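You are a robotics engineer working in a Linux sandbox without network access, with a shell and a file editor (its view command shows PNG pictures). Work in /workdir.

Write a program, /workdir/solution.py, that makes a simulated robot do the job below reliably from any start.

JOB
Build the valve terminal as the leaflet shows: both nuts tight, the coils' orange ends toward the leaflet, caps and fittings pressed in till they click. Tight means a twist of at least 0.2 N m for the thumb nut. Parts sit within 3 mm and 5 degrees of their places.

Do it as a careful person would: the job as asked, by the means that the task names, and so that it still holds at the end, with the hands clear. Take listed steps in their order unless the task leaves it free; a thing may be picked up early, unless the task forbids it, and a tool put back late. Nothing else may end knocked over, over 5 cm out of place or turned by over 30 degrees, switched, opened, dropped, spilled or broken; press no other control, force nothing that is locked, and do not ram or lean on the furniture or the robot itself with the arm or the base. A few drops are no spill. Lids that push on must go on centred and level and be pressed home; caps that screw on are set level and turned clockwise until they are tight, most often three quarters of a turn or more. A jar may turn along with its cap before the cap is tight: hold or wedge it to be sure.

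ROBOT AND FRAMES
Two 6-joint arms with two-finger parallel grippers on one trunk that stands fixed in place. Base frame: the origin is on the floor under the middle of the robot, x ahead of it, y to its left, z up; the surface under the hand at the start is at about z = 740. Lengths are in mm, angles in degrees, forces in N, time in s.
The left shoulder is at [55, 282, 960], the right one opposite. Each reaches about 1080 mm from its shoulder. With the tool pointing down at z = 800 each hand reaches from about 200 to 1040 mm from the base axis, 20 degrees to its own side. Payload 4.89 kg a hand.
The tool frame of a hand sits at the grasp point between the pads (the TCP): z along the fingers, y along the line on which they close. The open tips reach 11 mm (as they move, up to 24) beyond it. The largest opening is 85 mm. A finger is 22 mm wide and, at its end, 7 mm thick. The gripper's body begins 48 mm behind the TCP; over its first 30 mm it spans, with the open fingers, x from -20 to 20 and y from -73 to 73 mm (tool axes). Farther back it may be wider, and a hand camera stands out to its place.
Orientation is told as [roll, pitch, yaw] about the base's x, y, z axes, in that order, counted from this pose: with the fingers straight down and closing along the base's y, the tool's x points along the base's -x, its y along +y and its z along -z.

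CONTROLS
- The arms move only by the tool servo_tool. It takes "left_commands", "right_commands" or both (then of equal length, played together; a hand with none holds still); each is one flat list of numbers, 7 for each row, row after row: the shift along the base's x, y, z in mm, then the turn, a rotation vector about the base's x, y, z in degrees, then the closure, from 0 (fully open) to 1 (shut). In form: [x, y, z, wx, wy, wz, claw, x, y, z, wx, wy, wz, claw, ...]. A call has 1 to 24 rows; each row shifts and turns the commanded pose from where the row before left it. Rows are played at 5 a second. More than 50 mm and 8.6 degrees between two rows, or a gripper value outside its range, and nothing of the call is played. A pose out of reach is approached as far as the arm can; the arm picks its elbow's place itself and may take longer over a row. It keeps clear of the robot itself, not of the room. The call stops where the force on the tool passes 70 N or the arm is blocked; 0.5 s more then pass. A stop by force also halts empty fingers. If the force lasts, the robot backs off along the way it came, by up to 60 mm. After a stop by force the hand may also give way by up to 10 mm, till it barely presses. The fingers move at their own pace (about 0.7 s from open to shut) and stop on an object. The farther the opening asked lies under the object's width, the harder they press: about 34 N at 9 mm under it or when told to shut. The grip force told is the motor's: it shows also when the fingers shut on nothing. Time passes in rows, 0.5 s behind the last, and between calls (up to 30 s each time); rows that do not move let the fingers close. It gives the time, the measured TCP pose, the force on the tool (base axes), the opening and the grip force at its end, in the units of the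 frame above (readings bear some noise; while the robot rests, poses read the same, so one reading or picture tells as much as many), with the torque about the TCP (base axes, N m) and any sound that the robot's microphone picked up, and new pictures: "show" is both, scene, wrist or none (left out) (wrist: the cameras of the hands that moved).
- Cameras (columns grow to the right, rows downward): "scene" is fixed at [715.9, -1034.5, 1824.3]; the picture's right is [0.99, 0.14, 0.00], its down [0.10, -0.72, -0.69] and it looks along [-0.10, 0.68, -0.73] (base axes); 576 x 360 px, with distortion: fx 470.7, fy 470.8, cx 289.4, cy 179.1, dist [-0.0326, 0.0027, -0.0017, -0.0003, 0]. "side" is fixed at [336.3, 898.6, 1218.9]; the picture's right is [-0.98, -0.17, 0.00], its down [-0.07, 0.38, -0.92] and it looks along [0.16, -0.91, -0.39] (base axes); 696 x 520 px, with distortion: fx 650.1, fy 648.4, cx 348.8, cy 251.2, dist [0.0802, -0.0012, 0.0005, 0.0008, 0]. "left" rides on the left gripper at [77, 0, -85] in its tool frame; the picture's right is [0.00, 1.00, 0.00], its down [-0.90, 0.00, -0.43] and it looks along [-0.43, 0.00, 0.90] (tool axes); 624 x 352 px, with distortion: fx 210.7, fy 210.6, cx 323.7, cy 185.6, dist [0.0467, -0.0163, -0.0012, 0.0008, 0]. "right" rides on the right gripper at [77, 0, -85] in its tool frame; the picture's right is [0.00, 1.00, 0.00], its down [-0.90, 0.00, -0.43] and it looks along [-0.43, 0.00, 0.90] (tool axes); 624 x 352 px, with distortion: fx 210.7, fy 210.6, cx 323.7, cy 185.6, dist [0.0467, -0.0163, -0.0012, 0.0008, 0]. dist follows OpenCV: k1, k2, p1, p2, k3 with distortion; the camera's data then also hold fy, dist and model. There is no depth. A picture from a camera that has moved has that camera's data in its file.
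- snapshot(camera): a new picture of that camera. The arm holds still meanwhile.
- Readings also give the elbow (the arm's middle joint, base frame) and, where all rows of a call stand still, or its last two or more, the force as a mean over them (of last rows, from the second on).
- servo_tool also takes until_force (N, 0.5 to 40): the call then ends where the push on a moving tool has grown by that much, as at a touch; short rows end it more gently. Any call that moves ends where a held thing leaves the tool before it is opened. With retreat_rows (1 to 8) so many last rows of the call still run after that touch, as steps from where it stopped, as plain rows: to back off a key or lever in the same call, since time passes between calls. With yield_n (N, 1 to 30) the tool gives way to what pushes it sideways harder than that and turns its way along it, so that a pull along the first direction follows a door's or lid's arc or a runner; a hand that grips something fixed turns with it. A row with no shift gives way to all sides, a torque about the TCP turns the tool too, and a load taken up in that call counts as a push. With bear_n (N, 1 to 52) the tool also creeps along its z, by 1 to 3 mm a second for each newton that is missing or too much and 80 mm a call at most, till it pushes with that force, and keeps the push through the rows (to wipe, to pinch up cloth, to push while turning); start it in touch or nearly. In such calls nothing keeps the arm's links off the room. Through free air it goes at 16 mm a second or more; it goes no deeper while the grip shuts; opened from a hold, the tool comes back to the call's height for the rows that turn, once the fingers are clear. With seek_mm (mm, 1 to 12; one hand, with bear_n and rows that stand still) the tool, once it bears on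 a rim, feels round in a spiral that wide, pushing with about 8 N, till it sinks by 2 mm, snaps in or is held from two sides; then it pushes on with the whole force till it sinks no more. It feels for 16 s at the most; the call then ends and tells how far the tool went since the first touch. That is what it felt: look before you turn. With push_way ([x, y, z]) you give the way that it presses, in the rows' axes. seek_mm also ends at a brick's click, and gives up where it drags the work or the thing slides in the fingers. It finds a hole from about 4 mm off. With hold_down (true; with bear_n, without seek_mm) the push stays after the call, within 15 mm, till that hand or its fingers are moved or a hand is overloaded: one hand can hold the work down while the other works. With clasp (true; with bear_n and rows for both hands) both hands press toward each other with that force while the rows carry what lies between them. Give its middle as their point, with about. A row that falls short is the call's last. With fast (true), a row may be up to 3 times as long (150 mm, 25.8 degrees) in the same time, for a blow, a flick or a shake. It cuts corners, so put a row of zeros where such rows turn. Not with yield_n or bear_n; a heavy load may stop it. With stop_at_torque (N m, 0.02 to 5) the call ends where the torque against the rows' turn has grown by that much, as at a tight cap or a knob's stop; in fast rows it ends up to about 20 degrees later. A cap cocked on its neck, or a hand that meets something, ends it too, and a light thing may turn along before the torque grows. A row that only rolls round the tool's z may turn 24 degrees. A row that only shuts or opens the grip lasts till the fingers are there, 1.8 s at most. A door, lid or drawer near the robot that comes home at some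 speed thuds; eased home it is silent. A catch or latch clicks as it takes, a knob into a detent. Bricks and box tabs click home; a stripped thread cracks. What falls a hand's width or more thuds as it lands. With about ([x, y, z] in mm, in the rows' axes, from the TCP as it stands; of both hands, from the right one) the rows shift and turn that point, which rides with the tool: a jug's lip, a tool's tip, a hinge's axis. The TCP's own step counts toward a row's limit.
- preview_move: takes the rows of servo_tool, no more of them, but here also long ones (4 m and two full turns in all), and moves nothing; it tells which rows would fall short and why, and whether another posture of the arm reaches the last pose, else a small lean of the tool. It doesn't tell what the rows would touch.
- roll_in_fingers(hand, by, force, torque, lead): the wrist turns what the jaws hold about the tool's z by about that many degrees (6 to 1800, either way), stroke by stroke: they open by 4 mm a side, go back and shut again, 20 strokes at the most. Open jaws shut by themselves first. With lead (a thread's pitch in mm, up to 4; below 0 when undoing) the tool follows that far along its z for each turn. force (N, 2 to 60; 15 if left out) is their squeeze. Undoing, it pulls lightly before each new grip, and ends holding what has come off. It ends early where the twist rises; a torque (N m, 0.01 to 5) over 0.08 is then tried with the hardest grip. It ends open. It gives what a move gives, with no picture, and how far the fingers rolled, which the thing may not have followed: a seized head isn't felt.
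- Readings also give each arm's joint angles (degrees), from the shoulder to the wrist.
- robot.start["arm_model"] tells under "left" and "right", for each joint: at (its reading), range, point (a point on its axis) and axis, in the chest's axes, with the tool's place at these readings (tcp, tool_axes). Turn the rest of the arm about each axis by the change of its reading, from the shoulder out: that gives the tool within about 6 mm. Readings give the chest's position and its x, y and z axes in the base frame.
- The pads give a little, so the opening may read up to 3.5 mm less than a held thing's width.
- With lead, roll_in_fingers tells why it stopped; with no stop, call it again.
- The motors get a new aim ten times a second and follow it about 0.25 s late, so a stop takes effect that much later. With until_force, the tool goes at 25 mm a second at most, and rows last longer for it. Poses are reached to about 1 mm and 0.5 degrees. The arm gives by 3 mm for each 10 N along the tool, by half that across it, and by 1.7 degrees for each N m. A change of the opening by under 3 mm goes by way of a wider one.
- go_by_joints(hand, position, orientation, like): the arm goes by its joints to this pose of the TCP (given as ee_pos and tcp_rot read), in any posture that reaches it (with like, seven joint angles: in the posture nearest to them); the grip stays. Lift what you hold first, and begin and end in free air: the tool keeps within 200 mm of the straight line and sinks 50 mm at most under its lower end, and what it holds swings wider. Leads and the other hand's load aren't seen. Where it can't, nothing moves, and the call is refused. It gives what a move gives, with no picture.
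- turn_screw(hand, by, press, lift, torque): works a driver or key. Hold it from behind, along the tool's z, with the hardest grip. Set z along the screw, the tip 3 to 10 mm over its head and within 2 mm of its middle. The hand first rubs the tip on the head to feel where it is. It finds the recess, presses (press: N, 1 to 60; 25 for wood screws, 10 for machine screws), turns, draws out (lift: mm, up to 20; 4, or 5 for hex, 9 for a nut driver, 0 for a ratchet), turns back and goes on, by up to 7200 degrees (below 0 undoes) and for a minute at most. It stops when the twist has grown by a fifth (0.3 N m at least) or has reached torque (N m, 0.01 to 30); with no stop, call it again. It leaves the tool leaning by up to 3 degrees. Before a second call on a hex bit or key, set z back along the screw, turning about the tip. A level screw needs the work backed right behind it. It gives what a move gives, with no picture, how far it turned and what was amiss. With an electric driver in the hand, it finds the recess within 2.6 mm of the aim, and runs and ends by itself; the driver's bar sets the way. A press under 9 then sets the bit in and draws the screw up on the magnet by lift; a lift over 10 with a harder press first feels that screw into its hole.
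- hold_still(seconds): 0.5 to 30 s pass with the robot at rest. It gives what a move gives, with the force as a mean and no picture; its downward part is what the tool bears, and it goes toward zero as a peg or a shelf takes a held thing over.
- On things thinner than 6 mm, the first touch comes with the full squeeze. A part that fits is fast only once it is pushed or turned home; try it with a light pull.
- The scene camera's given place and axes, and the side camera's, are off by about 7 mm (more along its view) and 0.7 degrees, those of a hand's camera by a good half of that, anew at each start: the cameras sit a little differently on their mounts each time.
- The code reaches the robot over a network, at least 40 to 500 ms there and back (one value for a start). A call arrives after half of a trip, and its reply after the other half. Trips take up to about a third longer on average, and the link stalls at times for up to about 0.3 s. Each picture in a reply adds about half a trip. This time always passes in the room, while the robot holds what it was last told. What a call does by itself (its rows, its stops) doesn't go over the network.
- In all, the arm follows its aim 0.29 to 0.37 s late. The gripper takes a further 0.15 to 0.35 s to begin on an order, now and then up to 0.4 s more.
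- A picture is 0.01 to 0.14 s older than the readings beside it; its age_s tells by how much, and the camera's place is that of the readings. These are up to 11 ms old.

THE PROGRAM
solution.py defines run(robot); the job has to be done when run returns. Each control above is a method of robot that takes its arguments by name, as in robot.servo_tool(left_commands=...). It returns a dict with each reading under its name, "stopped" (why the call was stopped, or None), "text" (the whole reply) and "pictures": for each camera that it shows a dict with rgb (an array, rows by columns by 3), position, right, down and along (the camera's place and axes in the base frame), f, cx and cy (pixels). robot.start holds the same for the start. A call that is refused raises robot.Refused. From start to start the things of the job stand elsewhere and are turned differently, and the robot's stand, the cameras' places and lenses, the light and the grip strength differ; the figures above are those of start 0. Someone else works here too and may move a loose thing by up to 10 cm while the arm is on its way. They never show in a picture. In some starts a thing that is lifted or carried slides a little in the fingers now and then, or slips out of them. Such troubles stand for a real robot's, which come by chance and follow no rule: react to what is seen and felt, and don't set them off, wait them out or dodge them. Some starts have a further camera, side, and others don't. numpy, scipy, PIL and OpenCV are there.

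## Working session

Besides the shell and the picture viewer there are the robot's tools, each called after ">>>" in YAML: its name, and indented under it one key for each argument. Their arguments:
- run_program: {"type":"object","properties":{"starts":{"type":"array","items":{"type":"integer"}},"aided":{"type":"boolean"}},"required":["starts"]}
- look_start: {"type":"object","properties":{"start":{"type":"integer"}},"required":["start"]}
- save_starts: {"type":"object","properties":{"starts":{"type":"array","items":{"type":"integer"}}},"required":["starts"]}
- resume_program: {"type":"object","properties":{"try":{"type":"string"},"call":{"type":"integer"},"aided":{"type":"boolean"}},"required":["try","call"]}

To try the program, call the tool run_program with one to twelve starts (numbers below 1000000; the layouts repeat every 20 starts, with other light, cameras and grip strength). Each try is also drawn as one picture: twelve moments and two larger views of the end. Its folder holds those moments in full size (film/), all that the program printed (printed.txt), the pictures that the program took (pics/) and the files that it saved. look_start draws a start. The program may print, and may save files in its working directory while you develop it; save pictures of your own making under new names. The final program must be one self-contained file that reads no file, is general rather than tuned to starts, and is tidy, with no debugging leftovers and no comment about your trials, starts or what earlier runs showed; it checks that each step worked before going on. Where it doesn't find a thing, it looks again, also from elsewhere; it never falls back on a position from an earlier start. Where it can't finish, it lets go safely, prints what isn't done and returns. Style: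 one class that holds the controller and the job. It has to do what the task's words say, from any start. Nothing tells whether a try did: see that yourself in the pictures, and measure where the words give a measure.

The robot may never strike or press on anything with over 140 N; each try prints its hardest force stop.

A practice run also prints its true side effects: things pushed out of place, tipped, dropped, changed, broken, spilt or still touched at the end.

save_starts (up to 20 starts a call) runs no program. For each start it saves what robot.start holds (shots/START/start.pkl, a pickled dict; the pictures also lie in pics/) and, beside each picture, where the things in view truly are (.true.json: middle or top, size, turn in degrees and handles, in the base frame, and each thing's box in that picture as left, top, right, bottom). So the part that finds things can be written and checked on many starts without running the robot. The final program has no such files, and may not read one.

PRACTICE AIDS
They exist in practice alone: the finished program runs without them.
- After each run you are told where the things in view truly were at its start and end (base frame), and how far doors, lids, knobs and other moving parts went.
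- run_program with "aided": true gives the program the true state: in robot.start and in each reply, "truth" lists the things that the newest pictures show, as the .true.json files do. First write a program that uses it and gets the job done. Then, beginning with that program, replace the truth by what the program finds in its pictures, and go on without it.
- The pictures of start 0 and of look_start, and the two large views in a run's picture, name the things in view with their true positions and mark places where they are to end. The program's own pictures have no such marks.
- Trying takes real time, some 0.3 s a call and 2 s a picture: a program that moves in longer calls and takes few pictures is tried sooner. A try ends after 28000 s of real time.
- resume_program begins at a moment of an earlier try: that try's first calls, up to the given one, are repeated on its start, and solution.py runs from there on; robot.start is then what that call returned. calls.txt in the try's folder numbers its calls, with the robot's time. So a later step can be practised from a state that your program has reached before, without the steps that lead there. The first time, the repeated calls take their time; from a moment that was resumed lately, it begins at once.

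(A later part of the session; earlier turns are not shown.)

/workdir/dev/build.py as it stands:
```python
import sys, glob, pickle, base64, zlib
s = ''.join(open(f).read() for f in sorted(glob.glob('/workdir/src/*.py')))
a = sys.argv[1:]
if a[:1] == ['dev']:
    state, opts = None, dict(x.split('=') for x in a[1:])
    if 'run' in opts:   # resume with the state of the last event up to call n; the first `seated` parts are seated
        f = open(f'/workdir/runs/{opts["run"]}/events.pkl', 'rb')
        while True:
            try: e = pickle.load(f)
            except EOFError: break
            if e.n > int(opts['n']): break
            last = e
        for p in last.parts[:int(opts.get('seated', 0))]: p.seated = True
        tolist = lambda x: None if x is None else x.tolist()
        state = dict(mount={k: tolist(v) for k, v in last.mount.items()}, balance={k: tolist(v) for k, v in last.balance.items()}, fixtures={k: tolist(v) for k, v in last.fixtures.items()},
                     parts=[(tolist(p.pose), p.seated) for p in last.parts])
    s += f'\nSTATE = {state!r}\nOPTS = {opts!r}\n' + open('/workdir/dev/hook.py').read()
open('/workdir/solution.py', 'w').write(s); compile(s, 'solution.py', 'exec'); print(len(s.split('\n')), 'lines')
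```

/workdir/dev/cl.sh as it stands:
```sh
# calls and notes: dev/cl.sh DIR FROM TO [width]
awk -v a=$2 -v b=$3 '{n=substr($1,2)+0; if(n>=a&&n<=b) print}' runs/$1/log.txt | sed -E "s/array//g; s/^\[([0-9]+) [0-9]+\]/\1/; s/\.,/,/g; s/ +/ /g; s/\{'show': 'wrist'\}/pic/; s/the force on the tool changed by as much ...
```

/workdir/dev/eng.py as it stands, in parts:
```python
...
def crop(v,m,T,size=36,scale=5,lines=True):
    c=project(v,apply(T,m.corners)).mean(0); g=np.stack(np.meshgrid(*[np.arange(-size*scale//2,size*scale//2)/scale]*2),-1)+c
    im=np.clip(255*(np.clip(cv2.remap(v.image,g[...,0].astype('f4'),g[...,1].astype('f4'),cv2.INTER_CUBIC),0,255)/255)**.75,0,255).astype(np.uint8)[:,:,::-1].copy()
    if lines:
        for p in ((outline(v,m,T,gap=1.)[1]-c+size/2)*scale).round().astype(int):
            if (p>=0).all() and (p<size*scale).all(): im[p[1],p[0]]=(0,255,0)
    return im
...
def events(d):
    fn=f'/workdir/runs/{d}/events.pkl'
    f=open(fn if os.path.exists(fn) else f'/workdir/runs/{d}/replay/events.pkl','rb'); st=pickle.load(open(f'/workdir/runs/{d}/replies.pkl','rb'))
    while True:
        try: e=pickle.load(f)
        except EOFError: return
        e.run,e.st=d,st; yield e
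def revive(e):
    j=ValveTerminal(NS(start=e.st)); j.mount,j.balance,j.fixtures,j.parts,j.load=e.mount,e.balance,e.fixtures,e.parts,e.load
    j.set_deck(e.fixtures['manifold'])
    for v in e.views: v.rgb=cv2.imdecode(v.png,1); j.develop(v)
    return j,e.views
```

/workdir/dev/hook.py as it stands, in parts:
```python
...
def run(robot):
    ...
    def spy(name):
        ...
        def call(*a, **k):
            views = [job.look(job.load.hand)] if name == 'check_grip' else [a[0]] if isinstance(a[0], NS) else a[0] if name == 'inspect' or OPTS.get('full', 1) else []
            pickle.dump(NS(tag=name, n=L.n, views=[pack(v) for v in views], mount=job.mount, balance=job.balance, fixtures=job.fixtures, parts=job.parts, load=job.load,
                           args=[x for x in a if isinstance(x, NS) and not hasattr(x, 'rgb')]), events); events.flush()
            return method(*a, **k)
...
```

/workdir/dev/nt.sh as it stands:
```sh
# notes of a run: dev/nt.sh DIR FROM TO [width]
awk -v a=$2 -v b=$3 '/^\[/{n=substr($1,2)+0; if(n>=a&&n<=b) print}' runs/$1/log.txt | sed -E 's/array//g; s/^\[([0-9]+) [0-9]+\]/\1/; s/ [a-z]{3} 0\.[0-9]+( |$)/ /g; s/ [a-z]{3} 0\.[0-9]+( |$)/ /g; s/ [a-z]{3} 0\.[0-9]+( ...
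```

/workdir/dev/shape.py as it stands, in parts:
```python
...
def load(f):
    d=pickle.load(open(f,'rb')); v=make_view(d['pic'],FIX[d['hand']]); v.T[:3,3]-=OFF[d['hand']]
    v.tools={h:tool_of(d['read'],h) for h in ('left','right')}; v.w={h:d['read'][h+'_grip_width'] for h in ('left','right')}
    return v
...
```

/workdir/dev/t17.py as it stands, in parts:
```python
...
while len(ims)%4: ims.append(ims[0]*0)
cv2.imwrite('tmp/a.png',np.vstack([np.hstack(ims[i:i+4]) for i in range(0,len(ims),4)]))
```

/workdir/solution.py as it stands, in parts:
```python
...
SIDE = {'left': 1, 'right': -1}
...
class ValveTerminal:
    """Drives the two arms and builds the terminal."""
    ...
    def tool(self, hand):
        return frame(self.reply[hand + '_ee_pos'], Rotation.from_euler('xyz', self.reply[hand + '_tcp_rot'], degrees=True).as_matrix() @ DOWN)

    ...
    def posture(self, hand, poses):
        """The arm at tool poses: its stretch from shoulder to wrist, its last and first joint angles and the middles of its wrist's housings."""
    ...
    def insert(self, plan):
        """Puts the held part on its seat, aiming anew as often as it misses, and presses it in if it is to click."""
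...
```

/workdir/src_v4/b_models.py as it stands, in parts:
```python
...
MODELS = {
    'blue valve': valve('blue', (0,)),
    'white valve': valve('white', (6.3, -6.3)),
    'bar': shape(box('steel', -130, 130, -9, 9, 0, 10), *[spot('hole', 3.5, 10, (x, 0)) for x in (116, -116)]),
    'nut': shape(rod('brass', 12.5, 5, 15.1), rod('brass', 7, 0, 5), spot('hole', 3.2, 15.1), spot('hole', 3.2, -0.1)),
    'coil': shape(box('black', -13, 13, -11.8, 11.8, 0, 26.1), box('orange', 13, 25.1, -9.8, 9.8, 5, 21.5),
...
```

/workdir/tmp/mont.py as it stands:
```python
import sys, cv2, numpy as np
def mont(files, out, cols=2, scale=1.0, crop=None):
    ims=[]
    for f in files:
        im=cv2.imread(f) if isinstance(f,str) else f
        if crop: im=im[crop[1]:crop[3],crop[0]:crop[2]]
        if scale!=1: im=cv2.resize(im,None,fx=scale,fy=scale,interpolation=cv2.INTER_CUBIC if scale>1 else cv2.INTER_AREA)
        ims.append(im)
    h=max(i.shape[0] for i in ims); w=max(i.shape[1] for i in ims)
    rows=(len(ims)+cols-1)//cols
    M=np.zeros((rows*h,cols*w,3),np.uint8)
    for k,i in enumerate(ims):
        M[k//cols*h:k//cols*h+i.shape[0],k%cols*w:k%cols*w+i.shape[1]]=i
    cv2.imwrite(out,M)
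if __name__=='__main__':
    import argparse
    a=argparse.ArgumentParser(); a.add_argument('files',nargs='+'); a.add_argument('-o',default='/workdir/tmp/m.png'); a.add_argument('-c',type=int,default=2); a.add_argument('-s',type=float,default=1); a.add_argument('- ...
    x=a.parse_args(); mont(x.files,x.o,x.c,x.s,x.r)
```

```bash
cd /workdir; python3 dev/build.py; cat dev/eng.py | head -40; cat > dev/t19.py <<'E'
import pickle,sys,glob,re
sys.path.insert(0,'.')
from solution import *
np.set_printoptions(suppress=True,precision=0,linewidth=200)
ok=[]
for d in sorted(glob.glob('runs/01[39]_*')+glob.glob('runs/021_*')):
    f=open(d+'/replies.pkl','rb'); s=pickle.load(f)
    job=ValveTerminal(NS(start=s)); i=0; seen=set()
    while True:
        try: n,kw,r=pickle.load(f)
        except Exception: break
        i+=1
        if n!='servo_tool': continue
        h='left' if 'left_commands' in kw else 'right'
        job.reply=r; a=job.posture(h,job.tool(h)); H=a.housings*[1,SIDE[h],1]
        if 'out of reach' in r['text'] or 'leant' in r['text']:
            key=(h,tuple(int(x/40) for x in r[h+'_ee_pos']))
            if key not in seen: seen.add(key); print(d[5:],i,h[0],H.ravel(),round(a.stretch),round(a.pan*SIDE[h]),'other' if 'other arm' in r['text'] else 'body' if 'body' in r['text'] else 'lean')
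        else: ok.append(np.r_[H.ravel(),a.stretch,a.pan*SIDE[h],r[h+'_joint angles']])
ok=np.array(ok); np.save('tmp/okposes.npy',ok); print(len(ok))
print('lowest x'); o=ok[np.argsort(ok[:,[0,3,6]].min(1))]; 
seen=set()
for r in o[:3000]:
    k=tuple((r[:6]/50).astype(int))
    if k not in seen and len(seen)<25: seen.add(k); print(r)
print('pan'); print(np.percentile(ok[:,10],[0,.1,1,5,50,100]), np.percentile(ok[:,9],[0,.1,1,5,50,100]))
E
python3 dev/t19.py
```

```text
1585 lines
import sys, pickle, glob, json, time, os
sys.path.insert(0,'/workdir/tmp')
from mont import mont
src=''.join(open(f).read() for f in sorted(glob.glob('/workdir/src/*.py')))
fn=f'/tmp/engsrc{os.getpid()}.py'; open(fn,'w').write(src); exec(compile(src,fn,'exec'))
np.set_printoptions(suppress=True,linewidth=200,precision=2,legacy='1.25')
NAME={'blue solenoid valve':'blue valve','white solenoid valve':'white valve','solenoid coil':'coil','clamp bar':'bar','red coil cap':'cap','thumb nut':'nut','exhaust silencer':'silencer'}
def true_pose(t):
    k=NAME[t['name']]; T=frame([*t['centre'][:2],t['foot_top_z'][0]],turn(0,0,t['yaw']+(0 if k=='bar' else 90)))
    return k,T@frame([6 if 'valve' in k else -6.3 if k=='coil' else 0,0,0])
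def ready(s):
    d = pickle.load(open(sorted(glob.glob(f'/workdir/runs/*_start{s}/survey.pkl'))[-1], 'rb'))
    j=ValveTerminal(NS(start=d['log'][0]['read'])); V=[]; truth={}
    for l in d['log']:
        j.reply=dict(l['read'],pictures={l['hand']:l['pic']}); V.append(j.look(l['hand']))
        for t in l['truth'] or []: truth[(t['name'], *np.round(np.array(t['centre']) / 3))] = t
    j.set_deck(frame(d['M'])); j.q=j.calibrate(V)
    return j,V,list(truth.values())
def draw(v, items, scale=3):
    im = cv2.resize(v.rgb[:, :, ::-1], None, fx=scale, fy=scale, interpolation=cv2.INTER_CUBIC)
    for m, T in items:
        for p in (outline(v, m, T)[1] + .5) * scale - .5: im[int(round(p[1])), int(round(p[0]))] = (0, 255, 0)
    return im
def crop(v,m,T,size=36,scale=5,lines=True):
    c=project(v,apply(T,m.corners)).mean(0); g=np.stack(np.meshgrid(*[np.arange(-size*scale//2,size*scale//2)/scale]*2),-1)+c
    im=np.clip(255*(np.clip(cv2.remap(v.image,g[...,0].astype('f4'),g[...,1].astype('f4'),cv2.INTER_CUBIC),0,255)/255)**.75,0,255).astype(np.uint8)[:,:,::-1].copy()
    if lines:
        for p in ((outline(v,m,T,gap=1.)[1]-c+size/2)*scale).round().astype(int):
            if (p>=0).all() and (p<size*scale).all(): im[p[1],p[0]]=(0,255,0)
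    return im
ALL=(0,1,2,6,9,10,12,13,14,17,19)
def events(d):
    fn=f'/workdir/runs/{d}/events.pkl'
    f=open(fn if os.path.exists(fn) else f'/workdir/runs/{d}/replay/events.pkl','rb'); st=pickle.load(open(f'/workdir/runs/{d}/replies.pkl','rb'))
    while True:
        try: e=pickle.load(f)
        except EOFError: return
        e.run,e.st=d,st; yield e
def revive(e):
    j=ValveTerminal(NS(start=e.st)); j.mount,j.balance,j.fixtures,j.parts,j.load=e.mount,e.balance,e.fixtures,e.parts,e.load
021_start41 593 l [ 153. -182. 1023.  119.  -92.  993.  238.  -47.  993.] 501 -69 other
021_start42 642 r [221. 190. 940. 163. 221. 865. 223. 333. 865.] 207 -28 body
021_start42 673 r [ 243.  243. 1042.  174.  260.  972.  205.  383.  972.] 150 -14 body
021_start46 57 r [339. 390. 989. 246. 354. 982. 201. 473. 982.] 152 21 body
021_start46 814 l [ 190. -186. 1016.  152. -101.  980.  268.  -49.  980.] 514 -66 other
021_start46 851 l [ 190. -185. 1019.  152. -100.  983.  268.  -49.  983.] 513 -66 other
021_start52 911 r [ 251.  220. 1002.  165.  250.  961.  206.  370.  961.] 154 -19 body
021_start53 127 r [303.   4. 909. 267.  39. 823. 356. 130. 823.] 437 -44 lean
021_start53 128 r [306.   5. 939. 269.  40. 853. 357. 132. 853.] 428 -44 lean
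021_start53 664 r [ 276. -291. 1017.  231. -202. 1027.  345. -145. 1027.] 636 -63 other
021_start53 701 r [ 260. -239. 1027.  214. -151. 1036.  327.  -92. 1036.] 582 -62 other
021_start53 833 r [ 260. -234. 1022.  214. -145. 1031.  326.  -86. 1031.] 576 -62 other
23173
lowest x
[147. 118. 957.  99. 175. 890. 197. 257. 890. 224. -50.  49.  42.   0. 149. 234. 106.  17.]
[148. 117. 938. 101. 174. 871. 198. 255. 871. 233. -50.  49.  47.   0. 148. 237. 107.  17.]
[148. 116. 959. 101. 173. 892. 198. 254. 892. 227. -50.  49.  42.   0. 148. 232. 107.  17.]
[ 150.  116. 1002.  103.  172.  934.  200.  254.  934.  218.  -50.   49.   30.    0.  150.  223.  106.   17.]
[161.  61. 987. 103. 142. 977. 206. 216. 977. 251. -54.  53.  21.   0. 145. 173. 135.  81.]
[ 162.   60. 1032.  104.  141. 1022.  207.  215. 1022.  260.  -54.   53.   12.    0.  144.  162.  134.   81.]
[ 154. -182. 1063.  120.  -93. 1033.  238.  -48. 1033.  506.  -69.   68.   33.    0.  104.  155.  128.   62.]
[177.  99. 937. 122. 161. 881. 217. 246. 881. 247. -48.  47.  44.   0. 145. 224. 121.  37.]
[178. 100. 998. 122. 162. 942. 217. 247. 942. 234. -48.  47.  29.   0. 147. 211. 121.  37.]
[183.  83. 956. 122. 153. 918. 219. 236. 918. 247. -49.  48.  35.   0. 145. 204. 130.  56.]
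[178. 101. 949. 123. 162. 893. 217. 247. 893. 243. -48.  47.  41.   0. 146. 222. 121.  36.]
[178. 100. 950. 123. 162. 894. 217. 247. 894. 242. -48.  47.  40.   0. 146. 221. 121.  37.]
[ 184.   83. 1002.  124.  152.  964.  220.  236.  964.  244.  -49.   48.   24.    0.  146.  193.  130.   56.]
[185.  83. 939. 124. 153. 901. 220. 236. 901. 251. -49.  48.  39.   0. 145. 207. 129.  56.]
[180. 100. 950. 124. 161. 895. 218. 247. 895. 243. -48.  46.  40.   0. 146. 221. 121.  36.]
[ 160.   25. 1051.  126.   78.  974.  233.  146.  974.  324.  -58.   57.   26.    0.  134.  210.   94.    2.]
[ 162. -185. 1078.  126.  -95. 1053.  244.  -49. 1053.  512.  -69.   68.   31.    0.  103.  149.  123.   45.]
[ 161.   25. 1010.  127.   79.  933.  234.  147.  933.  325.  -58.   56.   33.    0.  134.  218.   94.    2.]
[180.  60. 999. 128. 128. 947. 228. 206. 947. 272. -52.  51.  29.   0. 142. 202. 123.  41.]
[181.  60. 939. 129. 127. 887. 229. 205. 887. 283. -52.  51.  42.   0. 140. 214. 123.  41.]
[207.  48. 954. 143. 124. 936. 240. 205. 936. 282. -50.  49.  32.   0. 140. 183. 134.  74.]
[ 189. -184. 1055.  151.  -98. 1020.  267.  -46. 1020.  514.  -66.   66.   35.    0.  102.  158.  129.   59.]
[ 190. -188. 1056.  152. -102. 1021.  268.  -51. 1021.  519.  -66.   66.   35.    0.  102.  158.  128.   59.]
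[ 230.   98. 1002.  156.  164.  991.  241.  258.  991.  245.  -42.   41.   18.    0.  146.  171.  135.   79.]
[231.  99. 955. 156. 164. 943. 241. 259. 943. 242. -42.  40.  29.   0. 146. 183. 134.  79.]
pan
[-69. -63. -50. -39. -16.  42.] [151. 227. 252. 322. 562. 806.]
```

```bash
cd /workdir; bash dev/cl.sh 021_start52 895 925 150; python3 - <<'E'
import pickle
f=open('runs/021_start52/replies.pkl','rb')
s=pickle.load(f)
for i in range(1,920):
    n,kw,r=pickle.load(f)
    if i>=909: print(i,r['right_joint angles'],[l[60:260] for l in r['text'].split('\n') if 'reach' in l])
E
```

```text
 #895 2686s l servo 8 pic [683.6, 330.4, 913.8] [0.1, 0.1, 0.3] F [-0.6, 0.4, 0.3] w 0.0 
 #896 2689s l servo 7 pic [499.6, 309.8, 917.1] [-0.3, 0.1, -0.2] F [0.3, -0.4, 0.2] w 0.0 
 #897 2692s l servo 8 pic [501.0, 62.3, 915.1] [0.3, 0.1, 0.4] F [0.6, -0.1, -0.1] w 0.0 
 #898 2706s l servo 13 [431.4, 564.6, 995.1] [0.0, -0.1, -0.1] F [0.7, -0.9, -0.4] w 0.0 
 #899 2709s r servo 11 pic [570.5, -218.3, 888.7] [0.2, 0.1, 0.1] F [0.4, 0.6, 0.6] w 0.2 
 #900 2714s r servo 15 pic [560.4, -211.3, 889.5] [-0.1, -0.2, 99.8] F [-0.3, -0.1, -0.7] w 0.2 
 #901 2720s r servo 24 [563.5, -226.9, 889.9] [0.1, -0.1, -84.7] F [0.3, 0.3, -0.2] w 0.2 
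 #902 2721s r servo 4 pic [563.0, -227.9, 890.0] [0.1, -0.1, -99.8] F [0.0, -0.4, -0.2] w 0.2 
902 survey [597.82 -59.69 763.71] gre 0.59(541,-225,772 t90)
902 plan green fitting None
 #903 2734s r servo 17 pic [559.3, -222.1, 859.4] [-0.2, -0.1, 15.1] F [1.2, -0.1, 0.4] w 30.1 
903 confirm green fitting 0.57 0.5 [ 0.3 -0.9 0. ]
 #904 2738s r servo 13 {uf5} [556.7, -221.5, 811.8] [-0.2, 0.0, 17.1] F [0.1, -0.3, 0.8] w 30.1 
 #905 2739s r servo 2 [558.1, -221.6, 810.7] [0.3, 0.3, 16.6] F [0.3, -0.6, 0.0] w 30.1 
 #906 2740s r servo 2 [558.1, -221.6, 810.8] [-0.2, 0.0, 17.1] F [-0.2, 0.3, 1.0] w 30.1 
 #907 2742s r servo 5 {uf5} [558.8, -222.3, 794.9] [-0.2, 0.1, 17.1] F [-0.4, 0.3, -0.3] w 30.1 
 #908 2744s r servo 1 [558.9, -222.3, 795.0] [-0.2, 0.1, 16.6] F [-0.4, -0.1, 0.4] w 17.5 
908 gripped green fitting 17.5 17.3
908 ease [0. 0. 0.]
 #909 2746s r servo 6 {uf20} [558.1, -221.6, 817.1] [-0.2, 0.1, 16.6] F [-0.5, -0.9, -0.4] w 17.5 
 #910 2749s r servo 10 pic [363.2, -221.2, 786.4] [0.2, -0.1, 0.1] F [0.0, -0.2, 0.1] w 17.5 
910 in hand green fitting 0.26 0.26 [-0.9 -0.1 -1.8] 29.2
 #911 2751s r servo 6 [354.0, -218.8, 783.2] [0.3, -25.2, 0.1] F [0.4, 0.1, -0.4] w 17.5 
 #912 2752s r servo 2 [353.9, -218.8, 783.1] [0.3, -25.1, 0.1] F [-0.3, 0.3, 0.1] w 17.5 
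 #913 2753s r servo 2 [353.9, -218.8, 783.1] [0.3, -25.1, 0.1] F [-0.6, 0.4, 0.1] w 17.5 
 #914 2754s r servo 2 [353.9, -218.8, 783.1] [0.3, -25.1, 0.1] F [0.8, -0.3, -0.7] w 17.5 
 #915 2755s r servo 2 [353.9, -218.8, 783.1] [0.3, -25.1, 0.1] F [-0.6, 0.0, -0.1] w 17.5 
 #916 2759s r servo 16 {uf2} [353.8, -217.2, 770.3] [-0.1, -27.6, 0.2] F [0.8, -0.1, 0.6] w 17.5 ["stopped in row 16 (right hand): touch
 #917 2761s r servo 1 [353.8, -217.2, 770.3] [-0.1, -27.6, 0.2] F [0.6, 0.8, -0.7] w 24.3 
 #918 2762s r servo 3 [354.0, -217.0, 773.4] [-0.1, -27.6, 0.2] F [0.0, -0.2, 0.3] w 24.3 
 #919 2763s r servo 5 pic [354.1, -217.0, 773.4] [-0.1, -27.6, 0.2] F [-0.7, -0.7, 0.0] w 24.3 
 #920 2765s r servo 7 pic [354.0, -216.9, 773.3] [-0.1, -27.6, 0.2] F [0.0, -0.1, 0.1] w 0.0 ['stopped in row 2 (right hand): the held thing left the 
 #921 2767s r servo 4 [354.0, -217.1, 775.6] [-0.1, -27.6, 0.2] F [0.0, -0.7, 0.0] w 0.0 
921 PRINT Trouble: a move was stopped: stopped in row 2 (right hand): the held thing left the tool; the commanded pose is now the measured one.
 #922 2768s r servo 4 [354.1, -217.1, 775.6] [-0.1, -27.6, 0.2] F [0.7, 0.5, -0.6] w 0.0 
 #923 2769s r servo 7 pic [354.1, -217.1, 775.6] [-0.1, -27.6, 0.2] F [-1.4, -0.1, -0.7] w 0.0 
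 #924 2770s r servo 7 pic [354.1, -217.1, 775.6] [-0.1, -27.6, 0.2] F [-0.2, -0.5, -0.2] w 0.0 
924 survey [597.82 -59.69 763.71] gre 0.59(345,-217,755 t92)
924 PRINT Trouble: a pose is out of reach.
 #925 2772s r servo 4 [354.1, -217.1, 775.6] [-0.1, -27.6, 0.2] F [-0.1, 0.1, 0.0] w 0.0 
909 [7.4, 22.2, 0.0, 116.5, 138.6, 90.2, -9.3] []
910 [11.4, 8.6, 0.0, 145.3, 153.9, 89.8, 11.3] []
911 [17.3, 22.3, 0.0, 159.3, 205.8, 96.9, 15.6] ["ow 5 (row 5: the arm would meet the robot's body; short by 2.0 mm and 4.0 degrees)"]
912 [17.3, 22.3, 0.0, 159.2, 205.8, 96.9, 15.7] ["ow 1 (row 1: the arm would meet the robot's body; short by 9.0 mm and 4.0 degrees)"]
913 [17.3, 22.3, 0.0, 159.2, 205.8, 96.9, 15.7] ["ow 1 (row 1: the arm would meet the robot's body; short by 9.0 mm and 4.0 degrees)"]
914 [17.3, 22.3, 0.0, 159.2, 205.8, 96.9, 15.7] ["ow 1 (row 1: the arm would meet the robot's body; short by 7.0 mm and 4.0 degrees)"]
915 [17.3, 22.3, 0.0, 159.2, 205.8, 96.9, 15.7] ["ow 1 (row 1: the arm would meet the robot's body; short by 9.0 mm and 4.0 degrees)"]
916 [18.6, 30.4, 0.0, 159.5, 216.2, 98.5, 16.4] []
917 [18.7, 30.4, 0.0, 159.5, 216.2, 98.5, 16.4] []
918 [18.7, 29.2, 0.0, 159.6, 215.2, 98.5, 16.4] ["ow 1 (row 1: the arm would meet the robot's body; short by 5.0 mm and 0.0 degrees)"]
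919 [18.7, 29.2, 0.0, 159.6, 215.1, 98.5, 16.4] ["ow 1 (row 1: the arm would meet the robot's body; short by 13.0 mm and 0.0 degrees)"]
```

```bash
cd /workdir; F='^[0-9]* \(confirm\|ease\|gripped\|inspect\|lowered\|twist\)'; echo 52; bash dev/nt.sh 021_start52 0 905 170 | grep -v "$F" | grep -v "in hand" | awk '$1<230 || $1>700' | head -50; echo; bash dev/nt.sh 021_start52 740 865 170
```

```text
52
34 survey [597.82 -59.69 763.71] coi 0.69 sil 0.67(501,-236,747 t90) 
42 MISLAY trouble the nut slipped out of the fingers
83 survey [597.82 -59.69 763.71] coi 0.74 sil 0.70(501,-237,747 t90) 
92 MISLAY trouble the coil could not be taken
125 survey [597.82 -59.69 763.71] coi 0.77 sil 0.69(501,-236,747 t90) 
146 MISLAID cap 9 75 -> 90 [ 368. -134. 749.]
167 MISLAID cap 8 165 -> 90 [ 368. -131. 749.]
190 MISLAID green fitting 11 90 -> 90 [359. -17. 748.]
190 MISLAY done
702 plan green fitting ('right', 19.9, ([362, -23, 766.]), ([-39, -22, 119.]), ([ 12, -43, 15.]), 32)
744 sought green fitting [ 3.9 12.5] 
778 sought green fitting [ 2.1 12.6] 
820 sought green fitting [ 1.3 12.6] 
860 sought green fitting [1.2 9.4] 
861 sought green fitting [ 2.5 -0.1] 
862 pressed green fitting 0.0 
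868 pushed green fitting -4.5 
869 PRINT Trouble: the green fitting is not on its seat.
902 survey [597.82 -59.69 763.71] gre 0.59(541,-225,772 t90)
902 plan green fitting None

743 lowered green fitting 14.2 
744 sought green fitting [ 3.9 12.5] 
746 in hand green fitting 0.12 0.16 [-1. -0.1 -0. ] 5.9
749 lowered green fitting 13.1 
755 lowered green fitting 13.3 
761 lowered green fitting 13.1 
767 lowered green fitting 13.4 
773 lowered green fitting 13.0 
777 lowered green fitting 13.1 
778 sought green fitting [ 2.1 12.6] 
780 in hand green fitting 0.22 0.22 [-0.3 -0.1 -0. ] 0.0
790 lowered green fitting 12.6 
796 lowered green fitting 13.0 
802 lowered green fitting 12.5 
807 lowered green fitting 13.2 
813 lowered green fitting 12.2 
819 lowered green fitting 12.8 
820 sought green fitting [ 1.3 12.6] 
822 in hand green fitting 0.27 0.27 [-0.2 -0.1 -0. ] 0.0
832 lowered green fitting 12.5 
838 lowered green fitting 12.8 
844 lowered green fitting 12.6 
850 lowered green fitting 12.9 
856 lowered green fitting 12.5 
859 lowered green fitting 12.4 
860 sought green fitting [1.2 9.4] 
861 sought green fitting [ 2.5 -0.1] 
862 pressed green fitting 0.0 
865 inspect green fitting [ 0.17 0.34 -1.03]
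```

```bash
cd /workdir; bash dev/nt.sh 021_start52 700 742 170; bash dev/cl.sh 021_start52 702 716 130;  bash dev/cl.sh 021_start52 859 869 130; sed -n 40,60p dev/eng.py; cat > dev/t20.py <<'E'
exec(open('dev/eng.py').read())
run,tags,a,b=sys.argv[1],sys.argv[2].split(','),int(sys.argv[3]),int(sys.argv[4])
ims=[]
for e in events(run):
    if e.tag in tags and a<=e.n<=b:
        j,V=revive(e); v=V[0]
        if e.tag=='check_grip': kind,T=e.load.part.kind,v.tool@e.load.grip
        else: kind,T=e.args[-1].kind,e.args[-1].pose
        im=np.hstack([crop(v,MODELS[kind],T,size=int(sys.argv[5]) if len(sys.argv)>5 else 100,scale=3,lines=l) for l in (False,True)])
        cv2.putText(im,f'{e.n} {e.tag}',(4,14),0,.5,(0,255,255),1); ims.append(im)
while len(ims)%2: ims.append(ims[0]*0)
cv2.imwrite('tmp/a.png',np.vstack([np.hstack(ims[i:i+2]) for i in range(0,len(ims),2)]))
E
python3 dev/t20.py 021_start52 check_grip,inspect,confirm 702 912
```

```text
702 inspect gauge [ 0.54 0.42 -1.75]
702 plan green fitting ('right', 19.9, ([362, -23, 766.]), ([-39, -22, 119.]), ([ 12, -43, 15.]), 32)
704 confirm green fitting 0.63 0.47 [0.5 0.4 0. ]
707 gripped green fitting 18.0 17.3
707 ease [0. 0. 0.]
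709 in hand green fitting 0.17 0.17 [ 0.7 -0.1 0. ] -0.0
718 lowered green fitting 13.9 
722 lowered green fitting 13.9 
728 lowered green fitting 14.1 
731 lowered green fitting 13.9 
737 lowered green fitting 13.9 
 #702 2278s r servo 5 pic [621.9, -217.4, 862.6] [0.0, 0.2, -60.1] F [-0.7, 0.3, 0.5] w 46.1 
702 inspect gauge [ 0.54 0.42 -1.75]
702 plan green fitting ('right', 19.9, ([362, -23, 766.]), ([-39, -22, 119.]), ([ 12, -43, 15.]), 32)
 #703 2284s r servo 24 [417.6, -63.0, 836.7] [-23.4, 27.4, 75.6] F [0.6, -0.1, 1.0] w 31.9 
 #704 2286s r servo 8 pic [361.7, -21.7, 828.8] [-0.1, 45.1, 118.9] F [-0.1, 0.0, -0.1] w 31.9 
704 confirm green fitting 0.63 0.47 [0.5 0.4 0. ]
 #705 2290s r servo 11 {uf5} [360.0, -24.7, 788.4] [0.1, 44.8, 121.7] F [0.1, 0.2, -0.1] w 31.9 
 #706 2292s r servo 6 {uf5} [359.6, -24.1, 766.2] [0.1, 44.8, 122.2] F [0.0, -0.1, -0.1] w 31.9 
 #707 2294s r servo 1 [359.6, -24.2, 766.1] [0.0, 45.2, 122.1] F [-0.5, 0.7, 0.7] w 18.0 
707 gripped green fitting 18.0 17.3
707 ease [0. 0. 0.]
 #708 2296s r servo 6 {uf20} [360.4, -25.1, 788.0] [0.0, 45.2, 122.1] F [-0.4, 1.1, 0.4] w 18.0 
 #709 2302s r servo 24 pic [551.8, -222.1, 815.1] [0.0, -45.2, 15.3] F [0.1, 0.4, -0.9] w 18.0 
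709 in hand green fitting 0.17 0.17 [ 0.7 -0.1 0. ] -0.0
 #710 2303s r servo 2 [550.2, -222.0, 809.5] [-0.1, -45.2, 14.8] F [0.4, -0.1, -0.1] w 18.0 
 #711 2304s r servo 2 [550.9, -221.2, 809.8] [0.2, -44.5, 14.6] F [-0.1, -0.2, -0.2] w 18.0 
 #712 2306s r servo 2 [551.7, -221.9, 809.7] [-0.1, -45.2, 15.3] F [0.9, 0.7, 0.2] w 18.0 
 #713 2307s r servo 2 [551.0, -221.3, 810.6] [-0.1, -45.2, 15.3] F [0.5, 0.3, -0.7] w 18.0 
 #714 2308s r servo 1 [550.1, -222.1, 810.6] [-0.1, -45.2, 15.3] F [0.4, 0.1, -0.9] w 18.0 
 #715 2310s r servo 2 [552.3, -222.9, 810.6] [0.6, -45.0, 14.3] F [-0.4, -0.6, 0.4] w 18.0 
 #716 2311s r servo 2 [551.3, -221.8, 810.3] [-0.4, -44.7, 15.0] F [0.0, -0.4, -0.5] w 18.0 
 #859 2556s r servo 10 {uf4} [547.2, -223.3, 800.5] [-0.1, -51.1, 15.0] F [1.3, -0.3, 1.6] w 17.8 ["stopped in row 6 (right hand):
859 lowered green fitting 12.4 
 #860 2574s r servo 4 {'bear_n': 16, 'push_way': [0, 0, -1], 'seek_mm': 4.0} [549.3, -222.8, 797.4] [0.1, -51.3, 14.2] F [0.2, -1.
860 sought green fitting [1.2 9.4] 
 #861 2580s r servo 4 {'bear_n': 16, 'push_way': [0, 0, -1], 'seek_mm': 4.0} [546.0, -225.2, 787.3] [0.1, -52.9, 15.4] F [0.4, -0.
861 sought green fitting [ 2.5 -0.1] 
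 #862 2582s r servo 4 {'bear_n': 25, 'push_way': [0, 0, -1]} [545.5, -225.2, 786.9] [-0.1, -54.3, 15.6] F [0.7, -0.8, 27.1] w 17.8
862 pressed green fitting 0.0 
 #863 2584s r servo 1 [545.4, -225.2, 787.0] [-0.1, -54.3, 15.6] F [0.3, 0.4, 0.0] w 24.3 
 #864 2586s r servo 3 [544.9, -226.1, 797.5] [0.3, -52.7, 15.3] F [0.1, -0.2, -1.3] w 24.3 
 #865 2587s r servo 5 pic [546.0, -225.2, 837.0] [0.3, -52.7, 15.3] F [-0.5, 0.3, 0.2] w 24.3 
865 inspect green fitting [ 0.17 0.34 -1.03]
 #866 2592s r servo 15 [567.6, -218.0, 843.3] [0.2, -0.2, 0.0] F [0.4, 0.6, 0.5] w 0.2 
 #867 2593s r servo 2 [567.5, -218.1, 841.2] [-0.1, 0.1, 0.1] F [-0.3, -0.1, -0.4] w 0.2 
 #868 2596s r servo 11 {uf4} [568.4, -217.7, 814.9] [-0.1, 0.1, 0.0] F [-0.3, 0.1, 1.2] w 0.2 
868 pushed green fitting -4.5 
 #869 2598s r servo 4 [568.5, -217.8, 845.8] [-0.1, -0.1, 0.1] F [-0.7, 0.0, 0.3] w 0.2 
869 PRINT Trouble: the green fitting is not on its seat.
    j=ValveTerminal(NS(start=e.st)); j.mount,j.balance,j.fixtures,j.parts,j.load=e.mount,e.balance,e.fixtures,e.parts,e.load
    j.set_deck(e.fixtures['manifold'])
    for v in e.views: v.rgb=cv2.imdecode(v.png,1); j.develop(v)
    return j,e.views
```

View /workdir/tmp/a.png

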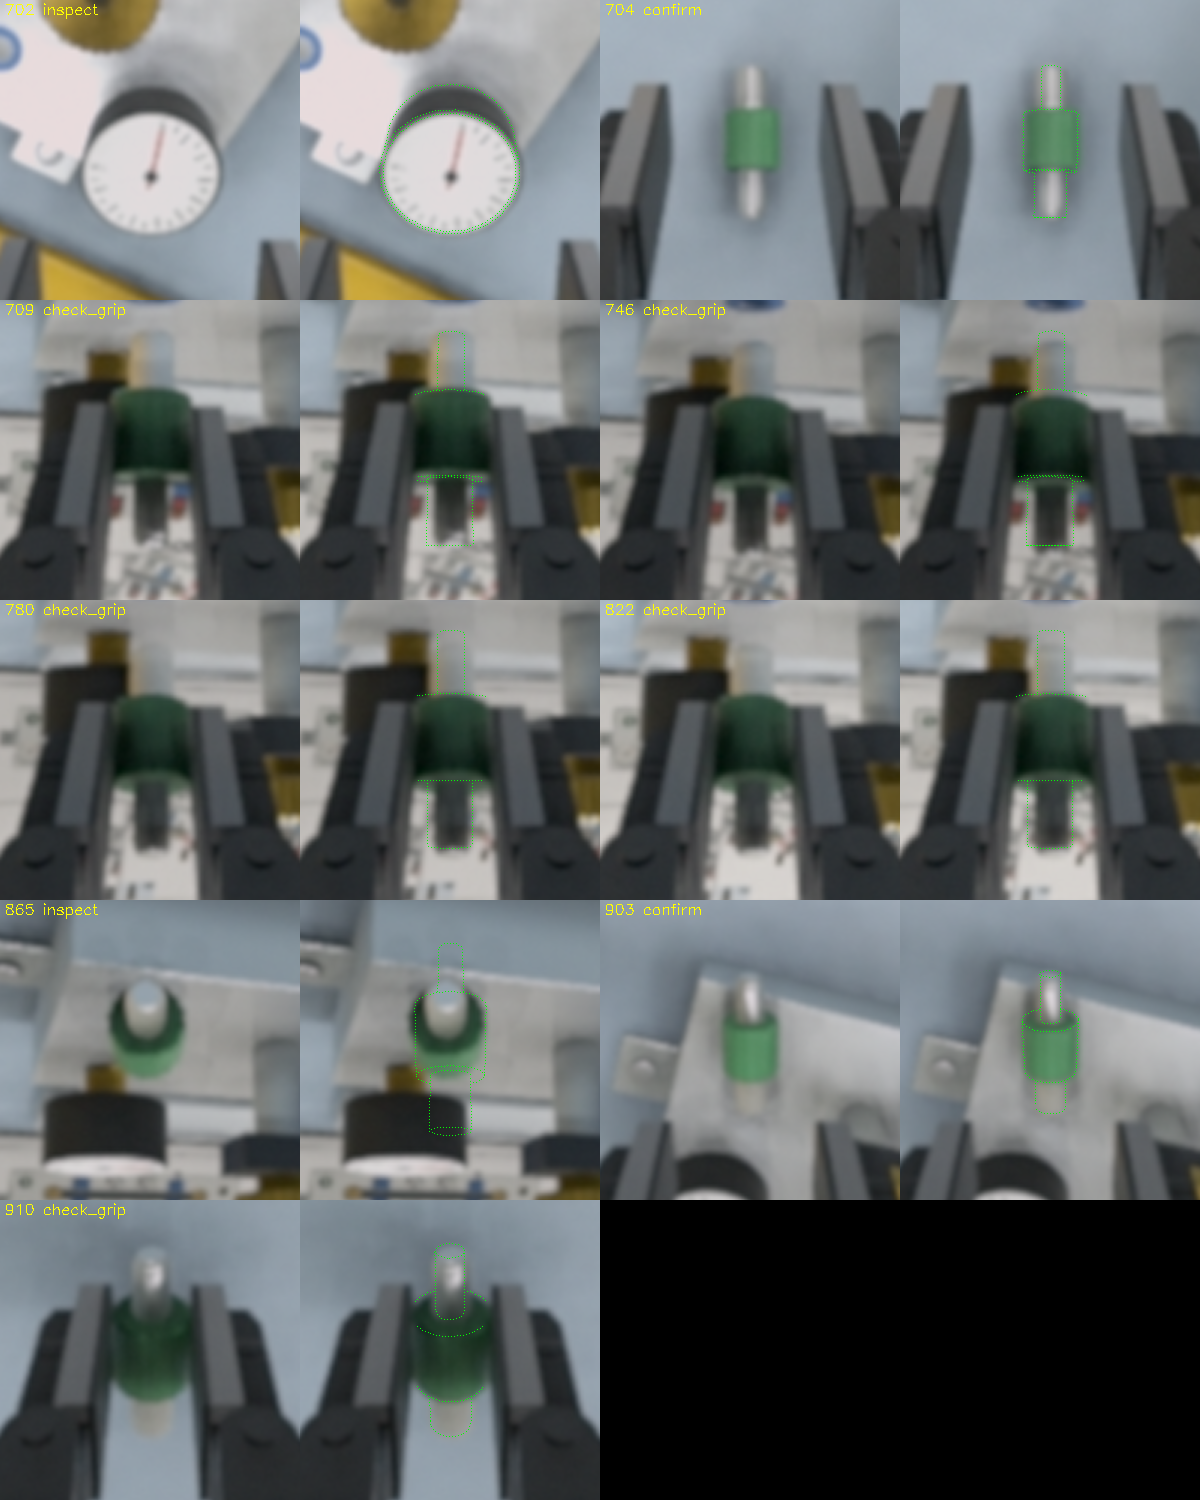

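```bash
cd /workdir; F='^[0-9]* \(confirm\|ease\|gripped\|inspect\|lowered\|twist\|in hand\)'; echo 49; bash dev/nt.sh 021_start49 0 3000 190 | grep -v "$F" | sed 's/survey \[[^]]*\]/survey/' | cut -c1-130; echo 40;  bash dev/nt.sh 021_start40 0 3000 190 | grep -v "$F" | sed 's/survey \[[^]]*\]/survey/' | cut -c1-130
```

```text
49
24 survey coi 0.81 sil 0.75 
44 MISLAID nut 12 90 -> 90 [ 426. -196. 752.]
63 MISLAID nut 8 165 -> 0 [ 416. -189. 735.]
83 MISLAID nut 10 75 -> 180 [ 409. -178. 755.]
101 MISLAID nut 2 180 -> 180 [ 417. -190. 755.]
118 MISLAID cap 14 75 -> 90 [ 423. -109. 749.]
137 MISLAID cap 8 165 -> 90 [ 417. -104. 749.]
157 MISLAID silencer 12 90 -> 90 [398. 8. 748.]
157 MISLAY done
189 survey coi 0.78 cap 0.67(413,-109,753 t180) sil 0.78(397,7,747 t90) 
189 plan blue valve ('left', 3.6, ([837, 151, 787.]), ([ 0, -0, 68.]), ([-0, -0, 0.]), 41)
206 plan white valve ('left', 2.5, ([732, 315, 771.]), ([ 0, -0, 13.]), ([-0, -0, 0.]), 41)
221 plan white valve ('left', 3.7, ([687, 168, 775.]), ([ -0, 0, -129.]), ([-0, -0, 0.]), 41)
242 plan blue valve ('right', 20.2, ([964, 74, 802.]), ([ 1, -45, 2.]), ([45, 0, 90.]), 22)
259 plan bar ('right', 4.7, ([ 739, -117, 769.]), ([ 0, -0, 93.]), ([-0, -0, 90.]), 28)
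270 PRINT Trouble: the bar slipped out of the fingers.
307 survey cap 0.86 cap 0.67(413,-109,753 t180) sil 0.80(397,8,747 t90) 
307 plan bar ('right', 5.2, ([ 756, -121, 771.]), ([-0, -0, 90.]), ([-0, -0, 90.]), 28)
321 sought bar [1.9 5.5] 
330 sought bar [2.1 6.5] 
344 sought bar [0.8 5.8] 
354 sought bar [7.8 5.8] 
355 PRINT Trouble: the bar does not go onto its seat.
406 survey cap 0.88 cap 0.69(413,-109,753 t180) sil 0.79(397,7,747 t90) 
406 plan bar ('right', 2.9, ([ 417, -360, 769.]), ([ 0, 0, -90.]), ([-0, -0, 90.]), 33)
421 sought bar [ 0.9 -0.5] 
424 plan nut ('right', 2.6, ([ 417, -190, 765.]), ([-0, -0, 11.]), ([-0, -0, 30.]), 40)
442 pushed nut -2.9 
443 PRINT Trouble: the nut is not on its seat.
484 survey nut 0.49(612,21,752 t90) cap 0.67(413,-109,753 t180) sil 0.79(397,8,747 t90) 
484 plan nut ('right', 4.4, ([ 949, -581, 771.]), ([ -5, -14, -19.]), ([ 7, -13, 30.]), 40)
534 plan nut None
554 plan nut ('right', 12.0, ([ 433, -182, 766.]), ([-23, 39, 30.]), ([ 0, -45, 0.]), 40)
618 plan coil ('right', 2.3, ([ 727, -480, 781.]), ([-0, -0, 17.]), ([-0, -0, 0.]), 39)
626 PRINT Trouble: the coil slipped out of the fingers.
667 survey coi 0.46(690,-436,756 t90) cap 0.68(413,-109,753 t180) sil 0.80(397,8,747 t90) 
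667 plan coil ('right', 2.7, ([ 496, -127, 770.]), ([ 0, -0, -93.]), ([-0, -0, 0.]), 39)
686 plan coil ('right', 4.4, ([ 568, -581, 778.]), ([ -0, -0, -131.]), ([-0, -0, 90.]), 53)
708 plan coil ('right', 4.6, ([ 674, -483, 782.]), ([ -0, 0, -106.]), ([-0, -0, 90.]), 53)
729 plan coil ('right', 12.2, ([ 683, -467, 770.]), ([ 44, -11, 76.]), ([-0, 45, 0.]), 37)
749 pushed coil -0.4 
750 plan cap ('right', 3.6, ([ 552, -150, 769.]), ([-0, -0, 18.]), ([-0, -0, 15.]), 34)
770 sought cap [2.9 4. ] heard: snap
779 pushed cap -1.2 
780 plan cap ('right', 3.0, ([557, -69, 769.]), ([-0, 0, 16.]), ([-0, -0, 75.]), 34)
799 plan cap ('right', 3.6, ([514, 14, 769.]), ([-0, 0, 39.]), ([-0, -0, 15.]), 34)
815 plan cap None
835 plan cap ('right', 20.6, ([ 405, -187, 767.]), ([-22, -39, -30.]), ([ 39, 23, -60.]), 34)
861 pushed cap -1.0 
862 plan silencer ('right', 2.3, ([ 706, -278, 801.]), ([ 0, -0, -41.]), ([-0, -0, 30.]), 31)
882 pushed silencer 0.4 
883 plan silencer ('left', 12.2, ([425, -38, 766.]), ([ 39, 23, -60.]), ([-39, -23, -60.]), 31)
900 plan gauge ('right', 2.4, ([ 681, -349, 795.]), ([ 0, -0, -89.]), ([ -0, -0, -15.]), 55)
922 plan green fitting ('right', 2.0, ([ 517, -313, 784.]), ([-0, -0, -2.]), ([-0, -0, 45.]), 32)
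935 sought green fitting [ 0.4 -1. ] heard: snap
946 PRINT The valve terminal is built.
40
24 survey coi 0.81 sil 0.73 
44 MISLAID white valve 10 90 -> 90 [ 310. -139. 780.]
67 MISLAY trouble the white valve is not where it was put
153 survey whi 0.28(796,103,802 t180) coi 0.63 gre 0.83
167 MISLAY trouble a move was stopped: stopped in row 5 (right hand): the force on the tool passed its limit at 84 N (the readings
266 survey whi 0.37(795,114,801 t173) coi 0.65 gre 0.75
272 MISLAY trouble the cap could not be taken
363 survey whi 0.36(288,-118,772 t89) coi 0.65 gre 0.78
384 MISLAID gauge 10 90 -> 90 [285. -13. 760.]
384 MISLAY done
490 survey whi 0.40(282,-131,797 t174) coi 0.65 gau 0.78(284,-13,759 t90) 
490 plan blue valve ('left', 2.5, ([596, 278, 787.]), ([-0, -0, 0.]), ([-0, -0, -0.]), 41)
511 plan white valve ('left', 4.0, ([694, 245, 775.]), ([ 0, -0, 13.]), ([ -0, -0, -180.]), 41)
531 plan white valve None
533 PRINT Trouble: the white valve is not where it was.
630 survey whi 0.48(551,-61,793 t176) coi 0.58 gau 0.69(284,-13,759 t90) 
630 PRINT DEV STOP
```

```bash
cd /workdir; bash dev/nt.sh 021_start49 307 355 150 | grep -v confirm;  bash dev/nt.sh 021_start49 729 750 150; python3 dev/t20.py 021_start49 check_grip,inspect,confirm 729 748 120; cp tmp/a.png tmp/b.png;  python3 dev/t20.py 021_start49 check_grip 308 355 400; python3 -c "
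import cv2,numpy as np
a=cv2.imread('tmp/a.png'); cv2.imwrite('tmp/a.png',cv2.resize(a,None,fx=.33,fy=.33,interpolation=cv2.INTER_AREA))"
```

```text
307 survey [ 647.85 -159.93 763.83] cap 0.86 cap 0.67(413,-109,753 t180) sil 0.80(397,8,747 t90) 
307 plan bar ('right', 5.2, ([ 756, -121, 771.]), ([-0, -0, 90.]), ([-0, -0, 90.]), 28)
313 gripped bar 18.3 18.0
313 ease [0. 0. 0.]
315 in hand 0.76 [-0. 0.4 0. ] -0.0
320 lowered bar 6.0 
321 sought bar [1.9 5.5] 
323 in hand 0.59 [-1.1 0.2 -0.3] 8.1
329 lowered bar 7.1 
330 sought bar [2.1 6.5] 
332 in hand 0.4 [ 0.4 -0.1 1. ] 8.8
343 lowered bar 6.5 
344 sought bar [0.8 5.8] 
346 in hand 0.33 [ 5.1 0.1 -1.1] 9.2
353 lowered bar 5.8 
354 sought bar [7.8 5.8] 
355 PRINT Trouble: the bar does not go onto its seat.
729 inspect coil [ 0.59 0.24 -1.71]
729 plan coil ('right', 12.2, ([ 683, -467, 770.]), ([ 44, -11, 76.]), ([-0, 45, 0.]), 37)
730 confirm coil 0.59 0.51 [-0. 1.8 0. ]
734 gripped coil 24.0 23.6
734 ease [0. 0. 0.]
736 in hand coil 0.2 0.2 [-0.1 0.1 -0.1] 0.0
743 lowered coil -1.0 
746 inspect coil [ 0.29 -2.59 1.06]
749 pushed coil -0.4 
750 plan cap ('right', 3.6, ([ 552, -150, 769.]), ([-0, -0, 18.]), ([-0, -0, 15.]), 34)
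```

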